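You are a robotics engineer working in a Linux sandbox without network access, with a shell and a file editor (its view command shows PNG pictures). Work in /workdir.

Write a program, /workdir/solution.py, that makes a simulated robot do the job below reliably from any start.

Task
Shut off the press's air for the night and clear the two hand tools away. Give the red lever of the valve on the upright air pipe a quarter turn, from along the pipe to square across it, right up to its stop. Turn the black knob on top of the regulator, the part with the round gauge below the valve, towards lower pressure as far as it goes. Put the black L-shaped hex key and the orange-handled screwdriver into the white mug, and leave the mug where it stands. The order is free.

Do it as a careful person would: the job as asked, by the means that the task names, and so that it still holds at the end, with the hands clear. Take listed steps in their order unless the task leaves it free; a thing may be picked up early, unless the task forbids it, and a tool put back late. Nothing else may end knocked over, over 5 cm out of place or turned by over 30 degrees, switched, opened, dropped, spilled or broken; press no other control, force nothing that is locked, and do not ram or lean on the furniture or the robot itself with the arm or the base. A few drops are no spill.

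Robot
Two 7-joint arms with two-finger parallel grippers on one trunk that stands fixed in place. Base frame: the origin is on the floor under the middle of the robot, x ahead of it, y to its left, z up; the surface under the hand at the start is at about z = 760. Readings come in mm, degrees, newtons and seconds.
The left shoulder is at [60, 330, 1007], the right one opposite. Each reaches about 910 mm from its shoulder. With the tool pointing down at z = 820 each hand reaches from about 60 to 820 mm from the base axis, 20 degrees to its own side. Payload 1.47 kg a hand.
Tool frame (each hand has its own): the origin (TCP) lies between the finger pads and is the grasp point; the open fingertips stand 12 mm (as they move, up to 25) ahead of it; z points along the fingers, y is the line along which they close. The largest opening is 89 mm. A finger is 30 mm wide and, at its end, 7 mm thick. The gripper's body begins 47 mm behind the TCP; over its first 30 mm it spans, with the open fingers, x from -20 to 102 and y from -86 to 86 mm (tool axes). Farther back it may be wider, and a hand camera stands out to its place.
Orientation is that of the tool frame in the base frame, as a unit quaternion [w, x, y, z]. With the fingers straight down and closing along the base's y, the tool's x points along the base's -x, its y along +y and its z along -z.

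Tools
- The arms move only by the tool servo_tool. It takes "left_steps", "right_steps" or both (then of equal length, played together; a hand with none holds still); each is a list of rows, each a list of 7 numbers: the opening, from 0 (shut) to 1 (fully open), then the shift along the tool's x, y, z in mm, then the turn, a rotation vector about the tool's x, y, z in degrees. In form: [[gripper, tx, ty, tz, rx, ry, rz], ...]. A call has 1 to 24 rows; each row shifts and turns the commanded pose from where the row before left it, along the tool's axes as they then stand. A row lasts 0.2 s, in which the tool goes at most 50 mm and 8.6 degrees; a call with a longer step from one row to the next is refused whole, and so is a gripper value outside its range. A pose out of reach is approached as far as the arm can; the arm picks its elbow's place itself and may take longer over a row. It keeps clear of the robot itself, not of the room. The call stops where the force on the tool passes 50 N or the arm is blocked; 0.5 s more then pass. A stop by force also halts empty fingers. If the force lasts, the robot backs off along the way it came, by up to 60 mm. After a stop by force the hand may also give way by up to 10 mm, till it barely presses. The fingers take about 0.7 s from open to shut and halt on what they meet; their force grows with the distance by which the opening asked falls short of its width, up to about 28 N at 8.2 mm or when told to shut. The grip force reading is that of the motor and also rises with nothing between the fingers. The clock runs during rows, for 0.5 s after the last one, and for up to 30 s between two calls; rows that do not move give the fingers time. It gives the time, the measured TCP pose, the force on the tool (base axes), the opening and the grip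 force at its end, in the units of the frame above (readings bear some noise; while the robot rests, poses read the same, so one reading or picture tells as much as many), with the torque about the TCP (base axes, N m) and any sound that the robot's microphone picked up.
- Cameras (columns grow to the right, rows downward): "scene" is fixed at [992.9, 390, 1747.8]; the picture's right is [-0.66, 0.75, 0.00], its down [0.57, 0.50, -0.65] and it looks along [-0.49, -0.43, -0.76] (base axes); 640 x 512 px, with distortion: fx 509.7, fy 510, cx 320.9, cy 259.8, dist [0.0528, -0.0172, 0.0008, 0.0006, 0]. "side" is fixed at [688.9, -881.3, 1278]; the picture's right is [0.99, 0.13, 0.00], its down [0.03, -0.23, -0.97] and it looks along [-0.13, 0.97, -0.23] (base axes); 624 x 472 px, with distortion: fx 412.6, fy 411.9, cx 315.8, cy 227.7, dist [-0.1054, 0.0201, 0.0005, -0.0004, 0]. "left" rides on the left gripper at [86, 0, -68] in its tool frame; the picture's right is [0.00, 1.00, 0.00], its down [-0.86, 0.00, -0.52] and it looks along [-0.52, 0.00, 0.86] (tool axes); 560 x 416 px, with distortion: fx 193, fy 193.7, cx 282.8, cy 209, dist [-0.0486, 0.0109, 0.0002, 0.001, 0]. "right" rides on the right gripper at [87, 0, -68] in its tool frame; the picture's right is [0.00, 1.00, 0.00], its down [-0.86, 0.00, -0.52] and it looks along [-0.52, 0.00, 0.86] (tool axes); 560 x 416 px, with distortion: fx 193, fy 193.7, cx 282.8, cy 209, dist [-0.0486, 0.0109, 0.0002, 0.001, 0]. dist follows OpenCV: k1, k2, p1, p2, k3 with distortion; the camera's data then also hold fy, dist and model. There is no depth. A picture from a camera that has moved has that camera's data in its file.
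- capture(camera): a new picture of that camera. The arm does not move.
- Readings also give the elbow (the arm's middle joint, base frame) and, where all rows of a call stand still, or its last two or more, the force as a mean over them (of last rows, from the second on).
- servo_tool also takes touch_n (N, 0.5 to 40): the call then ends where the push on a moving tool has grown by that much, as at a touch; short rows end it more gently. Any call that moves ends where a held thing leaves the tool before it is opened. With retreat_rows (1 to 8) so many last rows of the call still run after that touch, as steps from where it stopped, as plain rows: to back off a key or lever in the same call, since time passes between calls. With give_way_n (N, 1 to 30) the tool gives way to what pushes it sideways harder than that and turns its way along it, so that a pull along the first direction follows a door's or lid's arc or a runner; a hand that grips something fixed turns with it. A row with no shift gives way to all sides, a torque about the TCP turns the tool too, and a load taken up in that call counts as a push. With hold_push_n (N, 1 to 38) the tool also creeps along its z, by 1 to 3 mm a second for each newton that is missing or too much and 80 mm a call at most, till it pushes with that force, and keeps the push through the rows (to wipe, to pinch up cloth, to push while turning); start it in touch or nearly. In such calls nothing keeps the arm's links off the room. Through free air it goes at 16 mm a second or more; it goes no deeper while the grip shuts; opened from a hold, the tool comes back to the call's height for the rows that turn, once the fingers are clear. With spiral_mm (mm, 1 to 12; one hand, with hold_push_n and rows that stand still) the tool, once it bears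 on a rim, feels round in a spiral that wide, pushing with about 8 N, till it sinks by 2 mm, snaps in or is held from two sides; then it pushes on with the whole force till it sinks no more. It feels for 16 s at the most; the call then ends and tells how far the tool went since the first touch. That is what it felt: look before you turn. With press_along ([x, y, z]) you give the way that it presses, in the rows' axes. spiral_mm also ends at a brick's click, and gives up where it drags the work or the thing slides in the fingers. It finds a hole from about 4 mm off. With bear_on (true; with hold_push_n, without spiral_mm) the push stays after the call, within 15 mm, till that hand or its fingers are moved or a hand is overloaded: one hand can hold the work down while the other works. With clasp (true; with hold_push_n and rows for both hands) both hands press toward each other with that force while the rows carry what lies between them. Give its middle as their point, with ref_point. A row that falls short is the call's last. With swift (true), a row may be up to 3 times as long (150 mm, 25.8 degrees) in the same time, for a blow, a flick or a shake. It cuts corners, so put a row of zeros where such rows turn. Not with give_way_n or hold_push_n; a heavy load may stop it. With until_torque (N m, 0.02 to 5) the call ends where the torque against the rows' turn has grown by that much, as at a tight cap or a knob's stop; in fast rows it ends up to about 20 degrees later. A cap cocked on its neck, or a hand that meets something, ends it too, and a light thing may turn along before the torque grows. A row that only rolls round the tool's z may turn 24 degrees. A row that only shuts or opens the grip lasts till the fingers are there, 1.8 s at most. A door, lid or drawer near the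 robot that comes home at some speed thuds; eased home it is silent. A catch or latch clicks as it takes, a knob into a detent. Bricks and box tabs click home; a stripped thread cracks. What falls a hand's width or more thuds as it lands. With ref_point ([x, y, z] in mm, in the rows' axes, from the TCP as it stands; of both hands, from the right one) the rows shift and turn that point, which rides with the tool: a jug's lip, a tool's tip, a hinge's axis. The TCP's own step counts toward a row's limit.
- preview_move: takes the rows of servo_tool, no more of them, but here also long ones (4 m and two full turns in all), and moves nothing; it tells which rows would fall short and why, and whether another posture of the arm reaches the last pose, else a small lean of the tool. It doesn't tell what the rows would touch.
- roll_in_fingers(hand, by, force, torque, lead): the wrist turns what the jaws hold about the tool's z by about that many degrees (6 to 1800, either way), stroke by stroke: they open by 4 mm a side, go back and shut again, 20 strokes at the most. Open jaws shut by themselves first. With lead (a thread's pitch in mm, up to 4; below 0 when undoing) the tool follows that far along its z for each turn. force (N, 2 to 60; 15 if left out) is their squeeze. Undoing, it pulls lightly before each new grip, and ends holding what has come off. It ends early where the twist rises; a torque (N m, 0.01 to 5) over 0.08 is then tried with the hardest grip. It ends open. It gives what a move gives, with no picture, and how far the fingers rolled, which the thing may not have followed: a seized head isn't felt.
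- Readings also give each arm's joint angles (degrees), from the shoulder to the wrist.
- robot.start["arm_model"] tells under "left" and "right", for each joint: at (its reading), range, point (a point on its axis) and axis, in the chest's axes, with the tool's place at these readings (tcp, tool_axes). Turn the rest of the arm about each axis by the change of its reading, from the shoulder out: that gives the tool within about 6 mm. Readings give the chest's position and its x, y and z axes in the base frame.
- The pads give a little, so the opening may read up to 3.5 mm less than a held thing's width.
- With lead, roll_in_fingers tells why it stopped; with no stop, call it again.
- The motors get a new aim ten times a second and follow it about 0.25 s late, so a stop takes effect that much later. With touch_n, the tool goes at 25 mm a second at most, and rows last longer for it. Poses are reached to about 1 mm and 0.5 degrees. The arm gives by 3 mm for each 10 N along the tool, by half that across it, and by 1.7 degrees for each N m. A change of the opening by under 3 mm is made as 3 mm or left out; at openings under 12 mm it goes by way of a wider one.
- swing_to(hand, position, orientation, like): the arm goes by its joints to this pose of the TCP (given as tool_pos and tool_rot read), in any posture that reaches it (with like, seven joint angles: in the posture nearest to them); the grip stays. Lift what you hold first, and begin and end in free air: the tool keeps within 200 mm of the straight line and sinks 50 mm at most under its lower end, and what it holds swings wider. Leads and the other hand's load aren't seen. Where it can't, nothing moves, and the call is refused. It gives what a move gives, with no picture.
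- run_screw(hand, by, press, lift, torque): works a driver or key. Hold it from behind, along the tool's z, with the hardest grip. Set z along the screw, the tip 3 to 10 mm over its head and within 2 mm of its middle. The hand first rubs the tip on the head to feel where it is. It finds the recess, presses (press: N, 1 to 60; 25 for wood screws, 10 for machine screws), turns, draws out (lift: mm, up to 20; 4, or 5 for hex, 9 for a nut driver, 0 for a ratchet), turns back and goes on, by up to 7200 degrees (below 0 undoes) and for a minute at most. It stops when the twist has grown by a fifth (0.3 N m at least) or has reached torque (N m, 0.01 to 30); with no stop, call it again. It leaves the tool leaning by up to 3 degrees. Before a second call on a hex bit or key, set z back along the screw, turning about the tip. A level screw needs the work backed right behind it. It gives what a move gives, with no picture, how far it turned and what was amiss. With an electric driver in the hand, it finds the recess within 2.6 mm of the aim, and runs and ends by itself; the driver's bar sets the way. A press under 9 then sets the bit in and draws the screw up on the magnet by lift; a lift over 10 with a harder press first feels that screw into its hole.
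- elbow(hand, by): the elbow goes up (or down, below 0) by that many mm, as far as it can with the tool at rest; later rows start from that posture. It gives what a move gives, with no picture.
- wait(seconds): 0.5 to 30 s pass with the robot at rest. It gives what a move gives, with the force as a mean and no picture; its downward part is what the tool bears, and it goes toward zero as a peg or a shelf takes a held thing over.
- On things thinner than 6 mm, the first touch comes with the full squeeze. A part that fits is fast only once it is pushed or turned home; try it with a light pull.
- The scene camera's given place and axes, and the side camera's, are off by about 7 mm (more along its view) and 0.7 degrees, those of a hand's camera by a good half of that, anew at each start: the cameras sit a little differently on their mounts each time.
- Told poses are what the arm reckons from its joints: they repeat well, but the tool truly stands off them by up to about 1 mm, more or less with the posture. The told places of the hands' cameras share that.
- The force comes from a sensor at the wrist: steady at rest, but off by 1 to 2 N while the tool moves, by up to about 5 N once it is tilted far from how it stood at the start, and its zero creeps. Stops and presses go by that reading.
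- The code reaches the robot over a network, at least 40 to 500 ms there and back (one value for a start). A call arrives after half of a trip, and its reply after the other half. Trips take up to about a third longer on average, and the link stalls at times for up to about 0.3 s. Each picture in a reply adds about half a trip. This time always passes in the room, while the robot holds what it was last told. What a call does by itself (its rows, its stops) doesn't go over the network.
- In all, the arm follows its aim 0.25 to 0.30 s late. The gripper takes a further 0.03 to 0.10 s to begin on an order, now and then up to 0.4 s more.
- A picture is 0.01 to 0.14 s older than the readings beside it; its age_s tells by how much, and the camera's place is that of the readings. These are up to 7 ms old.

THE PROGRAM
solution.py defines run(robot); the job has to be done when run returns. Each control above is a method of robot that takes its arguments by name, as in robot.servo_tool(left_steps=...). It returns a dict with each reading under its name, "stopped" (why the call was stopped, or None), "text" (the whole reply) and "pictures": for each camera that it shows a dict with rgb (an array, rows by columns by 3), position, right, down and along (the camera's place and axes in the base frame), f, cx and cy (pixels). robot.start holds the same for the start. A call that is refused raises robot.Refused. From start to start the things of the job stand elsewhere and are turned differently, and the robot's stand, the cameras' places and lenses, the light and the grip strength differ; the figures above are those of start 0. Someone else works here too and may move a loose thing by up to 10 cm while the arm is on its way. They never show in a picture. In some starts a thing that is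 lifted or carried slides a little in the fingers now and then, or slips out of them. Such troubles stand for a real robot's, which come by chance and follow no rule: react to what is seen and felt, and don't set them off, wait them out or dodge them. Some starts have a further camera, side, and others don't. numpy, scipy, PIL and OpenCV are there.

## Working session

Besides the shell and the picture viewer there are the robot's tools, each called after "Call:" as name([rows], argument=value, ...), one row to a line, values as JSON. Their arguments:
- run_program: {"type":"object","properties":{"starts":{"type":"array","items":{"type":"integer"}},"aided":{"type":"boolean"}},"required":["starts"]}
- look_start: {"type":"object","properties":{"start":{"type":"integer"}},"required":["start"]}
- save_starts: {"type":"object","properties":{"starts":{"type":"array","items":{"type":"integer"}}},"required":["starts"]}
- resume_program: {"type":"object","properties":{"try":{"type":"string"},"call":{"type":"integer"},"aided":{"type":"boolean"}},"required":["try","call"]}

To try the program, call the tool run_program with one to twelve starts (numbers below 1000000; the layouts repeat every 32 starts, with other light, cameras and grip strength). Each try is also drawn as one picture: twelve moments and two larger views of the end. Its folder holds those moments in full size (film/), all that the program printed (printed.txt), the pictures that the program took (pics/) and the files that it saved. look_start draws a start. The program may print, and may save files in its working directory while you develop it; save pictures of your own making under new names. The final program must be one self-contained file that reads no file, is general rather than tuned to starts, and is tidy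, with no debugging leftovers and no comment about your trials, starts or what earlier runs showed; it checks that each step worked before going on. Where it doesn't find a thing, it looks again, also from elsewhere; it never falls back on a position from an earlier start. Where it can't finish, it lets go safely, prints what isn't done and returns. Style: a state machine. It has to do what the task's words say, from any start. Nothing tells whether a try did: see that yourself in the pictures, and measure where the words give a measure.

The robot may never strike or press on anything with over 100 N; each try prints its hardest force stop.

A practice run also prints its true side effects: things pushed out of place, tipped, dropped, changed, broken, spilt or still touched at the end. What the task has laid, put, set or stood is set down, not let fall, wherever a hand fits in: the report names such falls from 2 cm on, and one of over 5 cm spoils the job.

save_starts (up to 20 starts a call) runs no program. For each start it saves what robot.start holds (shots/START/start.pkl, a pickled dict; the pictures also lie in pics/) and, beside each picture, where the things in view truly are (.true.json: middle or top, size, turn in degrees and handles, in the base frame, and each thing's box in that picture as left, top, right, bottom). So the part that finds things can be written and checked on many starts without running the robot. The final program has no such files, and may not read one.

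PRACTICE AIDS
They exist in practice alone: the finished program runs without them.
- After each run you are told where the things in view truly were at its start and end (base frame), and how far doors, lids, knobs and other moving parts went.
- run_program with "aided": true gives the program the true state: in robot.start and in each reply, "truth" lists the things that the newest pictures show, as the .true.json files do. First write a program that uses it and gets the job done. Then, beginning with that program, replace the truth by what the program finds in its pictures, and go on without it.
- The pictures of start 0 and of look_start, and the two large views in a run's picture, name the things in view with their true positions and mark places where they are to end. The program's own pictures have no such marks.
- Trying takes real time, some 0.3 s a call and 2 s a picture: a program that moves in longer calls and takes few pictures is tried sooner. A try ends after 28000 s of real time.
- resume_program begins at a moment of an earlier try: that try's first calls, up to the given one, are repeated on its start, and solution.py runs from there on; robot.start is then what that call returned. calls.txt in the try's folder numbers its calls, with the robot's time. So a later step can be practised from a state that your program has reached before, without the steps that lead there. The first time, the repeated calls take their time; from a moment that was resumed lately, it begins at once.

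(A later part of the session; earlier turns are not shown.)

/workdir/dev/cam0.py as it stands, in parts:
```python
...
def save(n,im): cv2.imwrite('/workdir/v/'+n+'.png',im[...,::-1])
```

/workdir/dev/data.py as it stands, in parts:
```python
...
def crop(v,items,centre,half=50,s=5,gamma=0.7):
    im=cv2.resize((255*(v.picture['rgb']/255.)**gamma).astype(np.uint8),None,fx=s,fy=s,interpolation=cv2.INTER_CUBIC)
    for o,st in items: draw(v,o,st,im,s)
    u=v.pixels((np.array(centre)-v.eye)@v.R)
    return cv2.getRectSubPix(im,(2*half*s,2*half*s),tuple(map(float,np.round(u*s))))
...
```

Call:
run_program(starts=[2103,2104,2105,2106,2107,2108,2109,2110,2111,2112])

```text
start 2103: the program ran to its end; ended at 553 s after 306 calls; force stops 0; side effects: none; picture: runs/056_start2103/film.png
truly, at the start (base frame, mm): red air valve middle [821.0, 50.0, 1179.0], turned to 0.0 degrees (shut 90.0, open 0.0); pressure knob middle [850.0, -45.0, 971.0], turned to 200.0 degrees (shut 0.0, open 320.0); hex key middle [661.0, 161.0, 762.0], turned -117.0 degrees; mug middle [381.0, 12.0, 807.0], turned -153.0 degrees; cross screwdriver middle [748.0, -88.0, 775.0], turned -151.0 degrees
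truly, at the end (base frame, mm): red air valve middle [821.0, 104.0, 1125.0], turned to 90.0 degrees (shut 90.0, open 0.0); pressure knob middle [850.0, -45.0, 971.0], turned to 0.2 degrees (shut 0.0, open 320.0); hex key middle [405.0, 43.0, 813.0], turned -83.0 degrees; mug middle [381.0, 12.0, 807.0], turned -153.0 degrees; cross screwdriver middle [382.0, 37.0, 866.0], turned 123.0 degrees
truly, parts that move: red air valve turns from 90 (shut) to 0 (open) degrees: 0 at the start, 0 to 90 on the way, 90 at the end; pressure knob turns from 0 (shut) to 320 (open) degrees: 200 at the start, -0 to 200 on the way, 0.2 at the end; gauge needle turns from 0 (shut) to 270 (open) degrees: 135 at the start, 1.1 to 135 on the way, 1.1 at the end
Setback in 'stow': the hex key slipped out of the fingers.
Setback in 'prop': the hex key slipped out of the fingers.
Setback in 'prop': the hex key slipped out of the fingers.
Done.

start 2104: the program ran to its end; ended at 494 s after 254 calls; force stops 0; side effects: none; picture: runs/056_start2104/film.png
truly, at the start (base frame, mm): red air valve middle [821.0, 100.0, 1179.0], turned to 0.0 degrees (shut 90.0, open 0.0); pressure knob middle [850.0, 5.0, 971.0], turned to 200.0 degrees (shut 0.0, open 320.0); hex key middle [546.0, 135.0, 762.0], turned 9.0 degrees; mug middle [369.0, 149.0, 807.0], turned 79.0 degrees; cross screwdriver middle [698.0, 129.0, 775.0], turned -39.0 degrees
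truly, at the end (base frame, mm): red air valve middle [821.0, 154.0, 1125.0], turned to 90.0 degrees (shut 90.0, open 0.0); pressure knob middle [850.0, 5.0, 971.0], turned to 0.0 degrees (shut 0.0, open 320.0); hex key middle [354.0, 115.0, 813.0], turned 24.0 degrees; mug middle [369.0, 149.0, 807.0], turned 79.0 degrees; cross screwdriver middle [351.0, 115.0, 866.0], turned -149.0 degrees
truly, parts that move: red air valve turns from 90 (shut) to 0 (open) degrees: 0 at the start, 0 to 90 on the way, 90 at the end; pressure knob turns from 0 (shut) to 320 (open) degrees: 200 at the start, -0 to 200 on the way, 0 at the end; gauge needle turns from 0 (shut) to 270 (open) degrees: 1.1 at the start, 1.1 to 1.1 on the way, 1.1 at the end
Setback in 'stow': the hex key slipped out of the fingers.
Setback in 'stow': the hex key slipped out of the fingers.
Done.

start 2105: the program ran to its end; ended at 340 s after 193 calls; force stops 0; side effects: none; picture: runs/056_start2105/film.png
truly, at the start (base frame, mm): red air valve middle [871.0, 0.0, 1179.0], turned to 0.0 degrees (shut 90.0, open 0.0); pressure knob middle [900.0, -95.0, 971.0], turned to 200.0 degrees (shut 0.0, open 320.0); hex key middle [621.0, -80.0, 762.0], turned 109.0 degrees; mug middle [348.0, -75.0, 807.0], turned -32.0 degrees; cross screwdriver middle [816.0, -189.0, 775.0], turned 53.0 degrees
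truly, at the end (base frame, mm): red air valve middle [871.0, 54.0, 1125.0], turned to 90.0 degrees (shut 90.0, open 0.0); pressure knob middle [900.0, -95.0, 971.0], turned to -0.0 degrees (shut 0.0, open 320.0); hex key middle [342.0, -87.0, 814.0], turned 121.0 degrees; mug middle [348.0, -75.0, 807.0], turned -32.0 degrees; cross screwdriver middle [327.0, -42.0, 863.0], turned 101.0 degrees
truly, parts that move: red air valve turns from 90 (shut) to 0 (open) degrees: 0 at the start, 0 to 90 on the way, 90 at the end; pressure knob turns from 0 (shut) to 320 (open) degrees: 200 at the start, -0 to 200.1 on the way, -0 at the end; gauge needle turns from 0 (shut) to 270 (open) degrees: 1.1 at the start, 1.1 to 1.1 on the way, 1.1 at the end
Done.

start 2106: the program ran to its end; ended at 339 s after 174 calls; force stops 0; side effects: none; picture: runs/056_start2106/film.png
truly, at the start (base frame, mm): red air valve middle [871.0, 200.0, 1179.0], turned to 0.0 degrees (shut 90.0, open 0.0); pressure knob middle [900.0, 105.0, 971.0], turned to 200.0 degrees (shut 0.0, open 320.0); hex key middle [608.0, -5.0, 762.0], turned 43.0 degrees; mug middle [400.0, 90.0, 807.0], turned -114.0 degrees; cross screwdriver middle [799.0, 7.0, 775.0], turned -36.0 degrees
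truly, at the end (base frame, mm): red air valve middle [871.0, 254.0, 1125.0], turned to 90.0 degrees (shut 90.0, open 0.0); pressure knob middle [900.0, 105.0, 971.0], turned to 0.0 degrees (shut 0.0, open 320.0); hex key middle [410.0, 127.0, 814.0], turned -72.0 degrees; mug middle [400.0, 90.0, 807.0], turned -114.0 degrees; cross screwdriver middle [420.0, 105.0, 868.0], turned 57.0 degrees
truly, parts that move: red air valve turns from 90 (shut) to 0 (open) degrees: 0 at the start, 0 to 90 on the way, 90 at the end; pressure knob turns from 0 (shut) to 320 (open) degrees: 200 at the start, -0 to 200 on the way, 0 at the end; gauge needle turns from 0 (shut) to 270 (open) degrees: 1.1 at the start, 1.1 to 1.1 on the way, 1.1 at the end
Done.

start 2107: the program ran to its end; ended at 321 s after 166 calls; force stops 0; side effects: none; picture: runs/056_start2107/film.png
truly, at the start (base frame, mm): red air valve middle [821.0, 0.0, 1179.0], turned to 0.0 degrees (shut 90.0, open 0.0); pressure knob middle [850.0, -95.0, 971.0], turned to 200.0 degrees (shut 0.0, open 320.0); hex key middle [413.0, -81.0, 762.0], turned -19.0 degrees; mug middle [396.0, 100.0, 807.0], turned 24.0 degrees; cross screwdriver middle [330.0, -255.0, 775.0], turned 54.0 degrees
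truly, at the end (base frame, mm): red air valve middle [821.0, 54.0, 1125.0], turned to 90.0 degrees (shut 90.0, open 0.0); pressure knob middle [850.0, -95.0, 971.0], turned to 0.0 degrees (shut 0.0, open 320.0); hex key middle [400.0, 80.0, 813.0], turned 173.0 degrees; mug middle [396.0, 100.0, 807.0], turned 24.0 degrees; cross screwdriver middle [387.0, 114.0, 867.0], turned 58.0 degrees
truly, parts that move: red air valve turns from 90 (shut) to 0 (open) degrees: 0 at the start, 0 to 90 on the way, 90 at the end; pressure knob turns from 0 (shut) to 320 (open) degrees: 200 at the start, -0 to 200 on the way, 0 at the end; gauge needle turns from 0 (shut) to 270 (open) degrees: 135 at the start, 1.1 to 135 on the way, 1.1 at the end
Done.

start 2108: the program ran to its end; ended at 349 s after 191 calls; force stops 0; side effects: none; picture: runs/056_start2108/film.png
truly, at the start (base frame, mm): red air valve middle [871.0, 200.0, 1179.0], turned to 0.0 degrees (shut 90.0, open 0.0); pressure knob middle [900.0, 105.0, 971.0], turned to 200.0 degrees (shut 0.0, open 320.0); hex key middle [799.0, 91.0, 762.0], turned -20.0 degrees; mug middle [460.0, 12.0, 807.0], turned 64.0 degrees; cross screwdriver middle [567.0, -54.0, 775.0], turned 80.0 degrees
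truly, at the end (base frame, mm): red air valve middle [871.0, 254.0, 1125.0], turned to 90.0 degrees (shut 90.0, open 0.0); pressure knob middle [900.0, 105.0, 971.0], turned to -0.0 degrees (shut 0.0, open 320.0); hex key middle [437.0, 12.0, 814.0], turned -20.0 degrees; mug middle [460.0, 12.0, 807.0], turned 64.0 degrees; cross screwdriver middle [433.0, 10.0, 862.0], turned 134.0 degrees
truly, parts that move: red air valve turns from 90 (shut) to 0 (open) degrees: 0 at the start, 0 to 90 on the way, 90 at the end; pressure knob turns from 0 (shut) to 320 (open) degrees: 200 at the start, -0 to 200 on the way, -0 at the end; gauge needle turns from 0 (shut) to 270 (open) degrees: 135 at the start, 1.1 to 135 on the way, 1.1 at the end
Done.

start 2109: the program ran to its end; ended at 446 s after 249 calls; force stops 0; side effects: none; picture: runs/056_start2109/film.png
truly, at the start (base frame, mm): red air valve middle [821.0, 50.0, 1179.0], turned to 0.0 degrees (shut 90.0, open 0.0); pressure knob middle [850.0, -45.0, 971.0], turned to 200.0 degrees (shut 0.0, open 320.0); hex key middle [475.0, -33.0, 762.0], turned 105.0 degrees; mug middle [282.0, 118.0, 807.0], turned 95.0 degrees; cross screwdriver middle [389.0, -191.0, 775.0], turned -32.0 degrees
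truly, at the end (base frame, mm): red air valve middle [821.0, 104.0, 1125.0], turned to 90.0 degrees (shut 90.0, open 0.0); pressure knob middle [850.0, -45.0, 971.0], turned to -0.0 degrees (shut 0.0, open 320.0); hex key middle [283.0, 82.0, 814.0], turned 118.0 degrees; mug middle [282.0, 118.0, 807.0], turned 95.0 degrees; cross screwdriver middle [260.0, 87.0, 857.0], turned -154.0 degrees
truly, parts that move: red air valve turns from 90 (shut) to 0 (open) degrees: 0 at the start, 0 to 90 on the way, 90 at the end; pressure knob turns from 0 (shut) to 320 (open) degrees: 200 at the start, -0 to 200 on the way, -0 at the end; gauge needle turns from 0 (shut) to 270 (open) degrees: 1.1 at the start, 1.1 to 1.1 on the way, 1.1 at the end
Setback in 'stow': the hex key slipped out of the fingers.
Setback in 'prop': the hex key slipped out of the fingers.
Setback in 'stow': the screwdriver slipped out of the fingers.
Done.

start 2110: the program ran to its end; ended at 301 s after 174 calls; force stops 0; side effects: none; picture: runs/056_start2110/film.png
truly, at the start (base frame, mm): red air valve middle [821.0, 150.0, 1179.0], turned to 0.0 degrees (shut 90.0, open 0.0); pressure knob middle [850.0, 55.0, 971.0], turned to 200.0 degrees (shut 0.0, open 320.0); hex key middle [803.0, 51.0, 762.0], turned -74.0 degrees; mug middle [299.0, -139.0, 807.0], turned -163.0 degrees; cross screwdriver middle [478.0, -9.0, 775.0], turned 122.0 degrees
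truly, at the end (base frame, mm): red air valve middle [821.0, 204.0, 1125.0], turned to 90.0 degrees (shut 90.0, open 0.0); pressure knob middle [850.0, 55.0, 971.0], turned to -0.0 degrees (shut 0.0, open 320.0); hex key middle [295.0, -138.0, 814.0], turned 41.0 degrees; mug middle [299.0, -139.0, 807.0], turned -163.0 degrees; cross screwdriver middle [330.0, -130.0, 868.0], turned -23.0 degrees
truly, parts that move: red air valve turns from 90 (shut) to 0 (open) degrees: 0 at the start, 0 to 90 on the way, 90 at the end; pressure knob turns from 0 (shut) to 320 (open) degrees: 200 at the start, -0 to 200 on the way, -0 at the end; gauge needle turns from 0 (shut) to 270 (open) degrees: 135 at the start, 1.1 to 135 on the way, 1.1 at the end
Done.

start 2111: the program ran to its end; ended at 330 s after 198 calls; force stops 0; side effects: none; picture: runs/056_start2111/film.png
truly, at the start (base frame, mm): red air valve middle [821.0, 50.0, 1179.0], turned to 0.0 degrees (shut 90.0, open 0.0); pressure knob middle [850.0, -45.0, 971.0], turned to 200.0 degrees (shut 0.0, open 320.0); hex key middle [590.0, -324.0, 762.0], turned -177.0 degrees; mug middle [412.0, -273.0, 807.0], turned -167.0 degrees; cross screwdriver middle [723.0, -198.0, 775.0], turned -96.0 degrees
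truly, at the end (base frame, mm): red air valve middle [821.0, 104.0, 1125.0], turned to 90.0 degrees (shut 90.0, open 0.0); pressure knob middle [850.0, -45.0, 971.0], turned to -0.0 degrees (shut 0.0, open 320.0); hex key middle [419.0, -289.0, 815.0], turned 102.0 degrees; mug middle [411.0, -274.0, 807.0], turned -166.0 degrees; cross screwdriver middle [414.0, -287.0, 867.0], turned -124.0 degrees
truly, parts that move: red air valve turns from 90 (shut) to 0 (open) degrees: 0 at the start, 0 to 90 on the way, 90 at the end; pressure knob turns from 0 (shut) to 320 (open) degrees: 200 at the start, -0 to 200.1 on the way, -0 at the end; gauge needle turns from 0 (shut) to 270 (open) degrees: 135 at the start, 1.1 to 135 on the way, 1.1 at the end
Setback in 'prop': the hex key slipped out of the fingers.
Done.

start 2112: the program ran to its end; ended at 444 s after 217 calls; force stops 0; side effects: none; picture: runs/056_start2112/film.png
truly, at the start (base frame, mm): red air valve middle [821.0, 50.0, 1179.0], turned to 0.0 degrees (shut 90.0, open 0.0); pressure knob middle [850.0, -45.0, 971.0], turned to 200.0 degrees (shut 0.0, open 320.0); hex key middle [715.0, 158.0, 762.0], turned -12.0 degrees; mug middle [473.0, 50.0, 807.0], turned 166.0 degrees; cross screwdriver middle [581.0, -139.0, 775.0], turned 55.0 degrees
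truly, at the end (base frame, mm): red air valve middle [821.0, 104.0, 1125.0], turned to 90.0 degrees (shut 90.0, open 0.0); pressure knob middle [850.0, -45.0, 971.0], turned to 0.0 degrees (shut 0.0, open 320.0); hex key middle [498.0, 21.0, 814.0], turned 131.0 degrees; mug middle [473.0, 50.0, 807.0], turned 166.0 degrees; cross screwdriver middle [484.0, 67.0, 866.0], turned 89.0 degrees
truly, parts that move: red air valve turns from 90 (shut) to 0 (open) degrees: 0 at the start, 0 to 90 on the way, 90 at the end; pressure knob turns from 0 (shut) to 320 (open) degrees: 200 at the start, -0 to 200 on the way, 0 at the end; gauge needle turns from 0 (shut) to 270 (open) degrees: 135 at the start, 1.1 to 135 on the way, 1.1 at the end
Done.
```

View /workdir/runs/055_start2093/film.png

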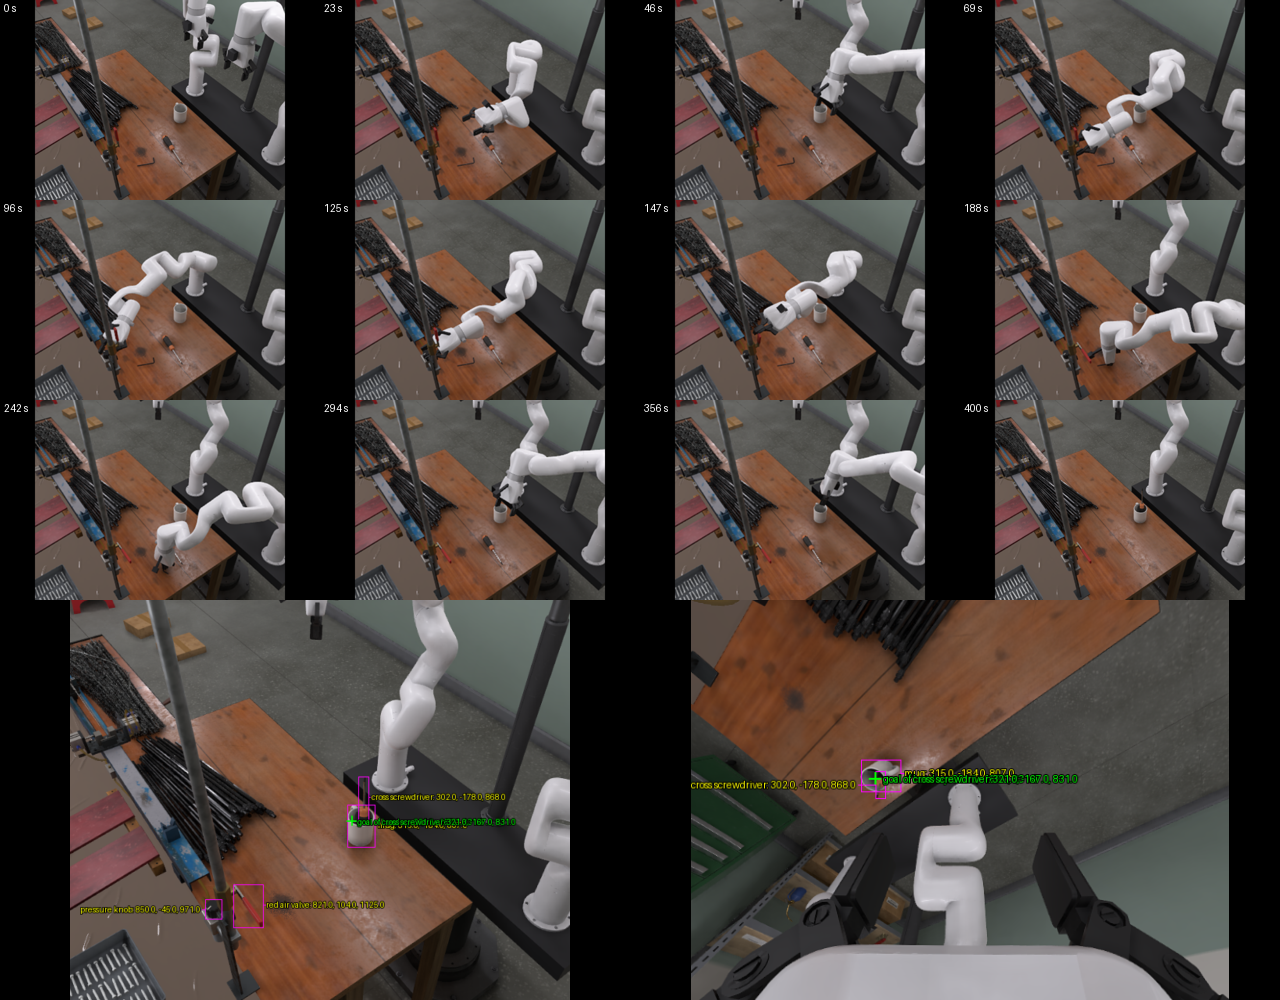

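```bash
cd /workdir && for d in runs/054_* runs/055_* runs/056_*; do cmp -s solution.py $d/solution.py || echo "differs $d"; done
echo "--- file access / leftovers"; grep -nE "open\(|pickle|truth|imwrite|\.save|import os|import sys|TODO|debug|start ?[0-9]|trial" solution.py
echo "--- prints"; grep -n "print(" solution.py
echo "--- unused names"; python - <<'E'
import ast,re
s=open('solution.py').read(); t=ast.parse(s)
names=set()
for n in ast.walk(t):
    if isinstance(n,(ast.FunctionDef,ast.ClassDef)): names.add(n.name)
for n in t.body:
    if isinstance(n,ast.Assign):
        names|={x.id for g in n.targets for x in ast.walk(g) if isinstance(x,ast.Name)}
    if isinstance(n,(ast.Import,ast.ImportFrom)):
        names|={(a.asname or a.name) for a in n.names}
print([n for n in sorted(names) if len(re.findall(r'\b'+n+r'\b',s))<2], 'longest line', max(map(len,s.splitlines())))
E
echo "--- tallies"; ls -d runs/05[456]_* | wc -l; grep -l "^Done" runs/05[456]_*/printed.txt | wc -l
echo "tries with slips: $(grep -l slipped runs/05[456]_*/printed.txt | wc -l)"; cat runs/05[456]_*/printed.txt | grep Setback | sort | uniq -c
ls runs/056_start2103/film | tail -4; ls runs/056_start2103/pics | tail -6
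```

```text
--- file access / leftovers
1212:def in_the_open(view, fitting, points):
1227:    free = (x > BENCH_FRONT + 5) & (y < BENCH_SIDE - 5) & in_the_open(view, fitting, points)
1298:    return search(view, DRIVER_OUTLINE, states[in_the_open(view, world.fitting, shafts)], (4, 4, 0, 3, 0, 0), last)
--- prints
1581:                print(f"Setback in '{state.__name__}': {setback}.")
1817:                print(f"The {hand} arm stays where it is: {setback}.")
1819:        print(f"Not done: {'; '.join(left)}." if left else "Done.")
--- unused names
[] longest line 120
--- tallies
32
32
tries with slips: 11
      2 Setback in 'fetch': the hex key slipped out of the fingers.
      1 Setback in 'prop': the fingers did not close on the hex key.
     10 Setback in 'prop': the hex key slipped out of the fingers.
      7 Setback in 'stow': the hex key slipped out of the fingers.
      1 Setback in 'stow': the screwdriver met something on its way into the mug.
      6 Setback in 'stow': the screwdriver slipped out of the fingers.
08_282s.png
09_376s.png
10_475s.png
11_553s.png
330_right.json
330_right.png
338_scene.json
338_scene.png
347_left.json
347_left.png
```

```bash
cd /workdir && python - <<'E'
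from PIL import Image, ImageDraw
import glob
out=Image.new('RGB',(1600,2*260+2*240))
for k,s in enumerate(range(2103,2113)):
    im=Image.open(f'runs/056_start{s}/film.png').convert('RGB').crop((70,600,570,1000)).resize((320,256))
    ImageDraw.Draw(im).text((4,4),str(s),fill='white')
    last=[p for p in sorted(glob.glob(f'runs/056_start{s}/pics/*.png')) if 'scene' not in p and 'side' not in p][-1]
    h=Image.open(last).convert('RGB'); w,hh=h.size
    h=h.crop((w//2-80,hh//2-60,w//2+80,hh//2+60)).resize((320,240),Image.LANCZOS)
    out.paste(im,(320*(k%5),500*(k//5))); out.paste(h,(320*(k%5),500*(k//5)+258))
out.save('v/last_ten_ends.png')
E
```

```text
(no output)
```

View /workdir/v/last_ten_ends.png

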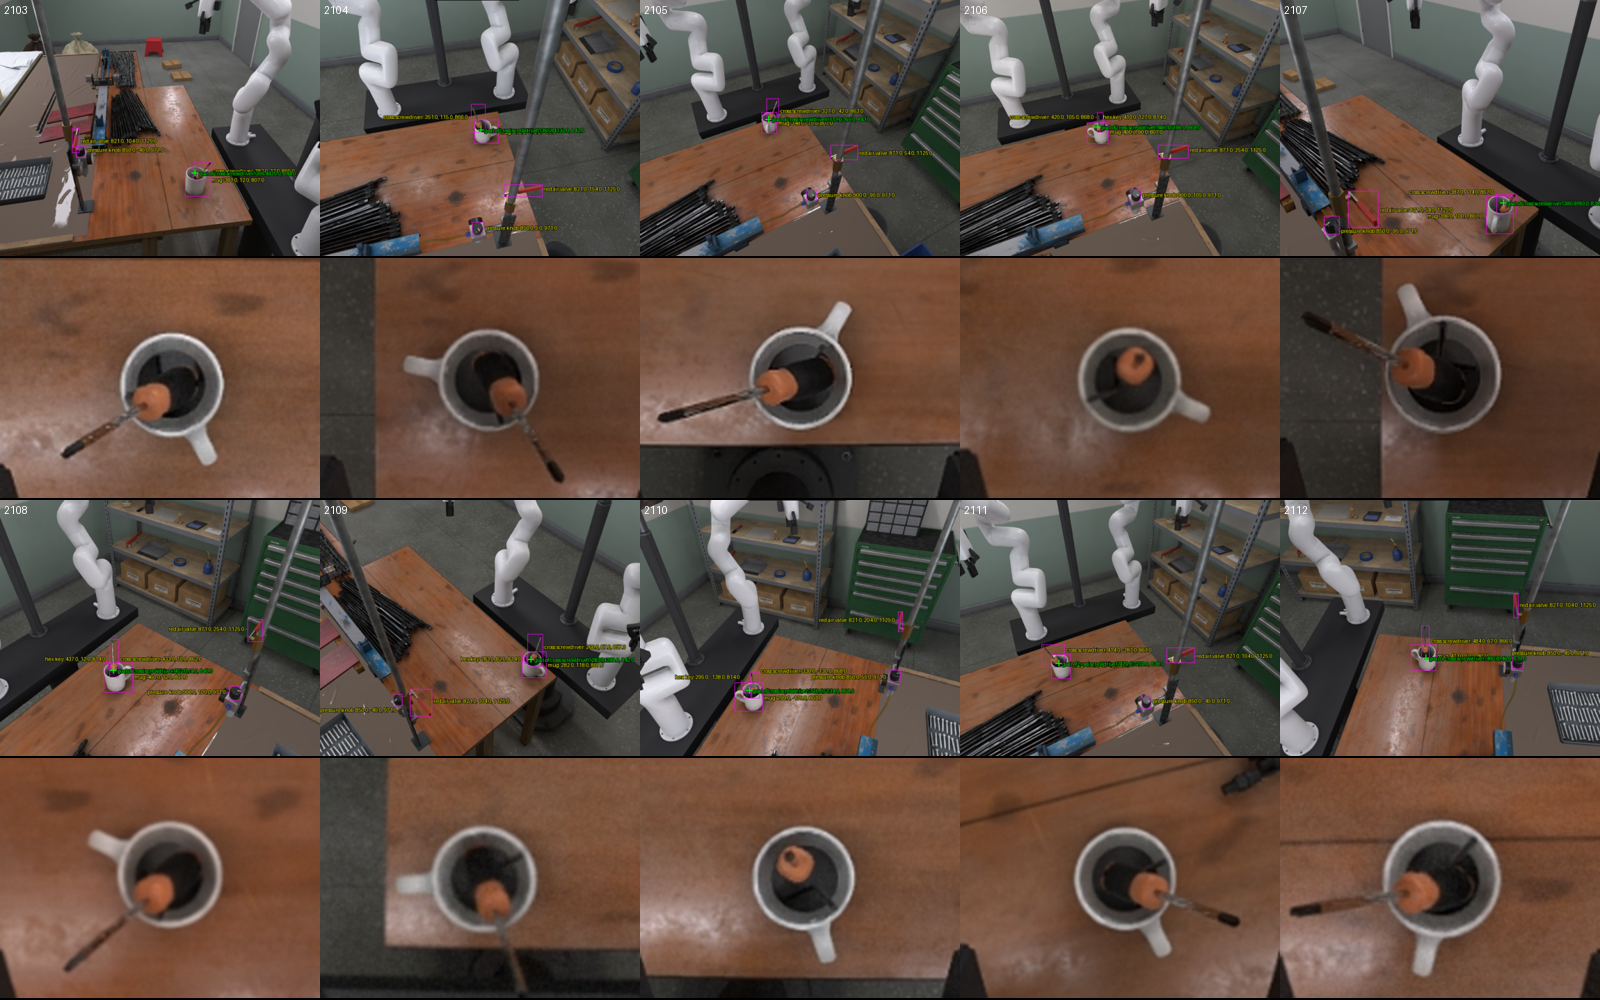

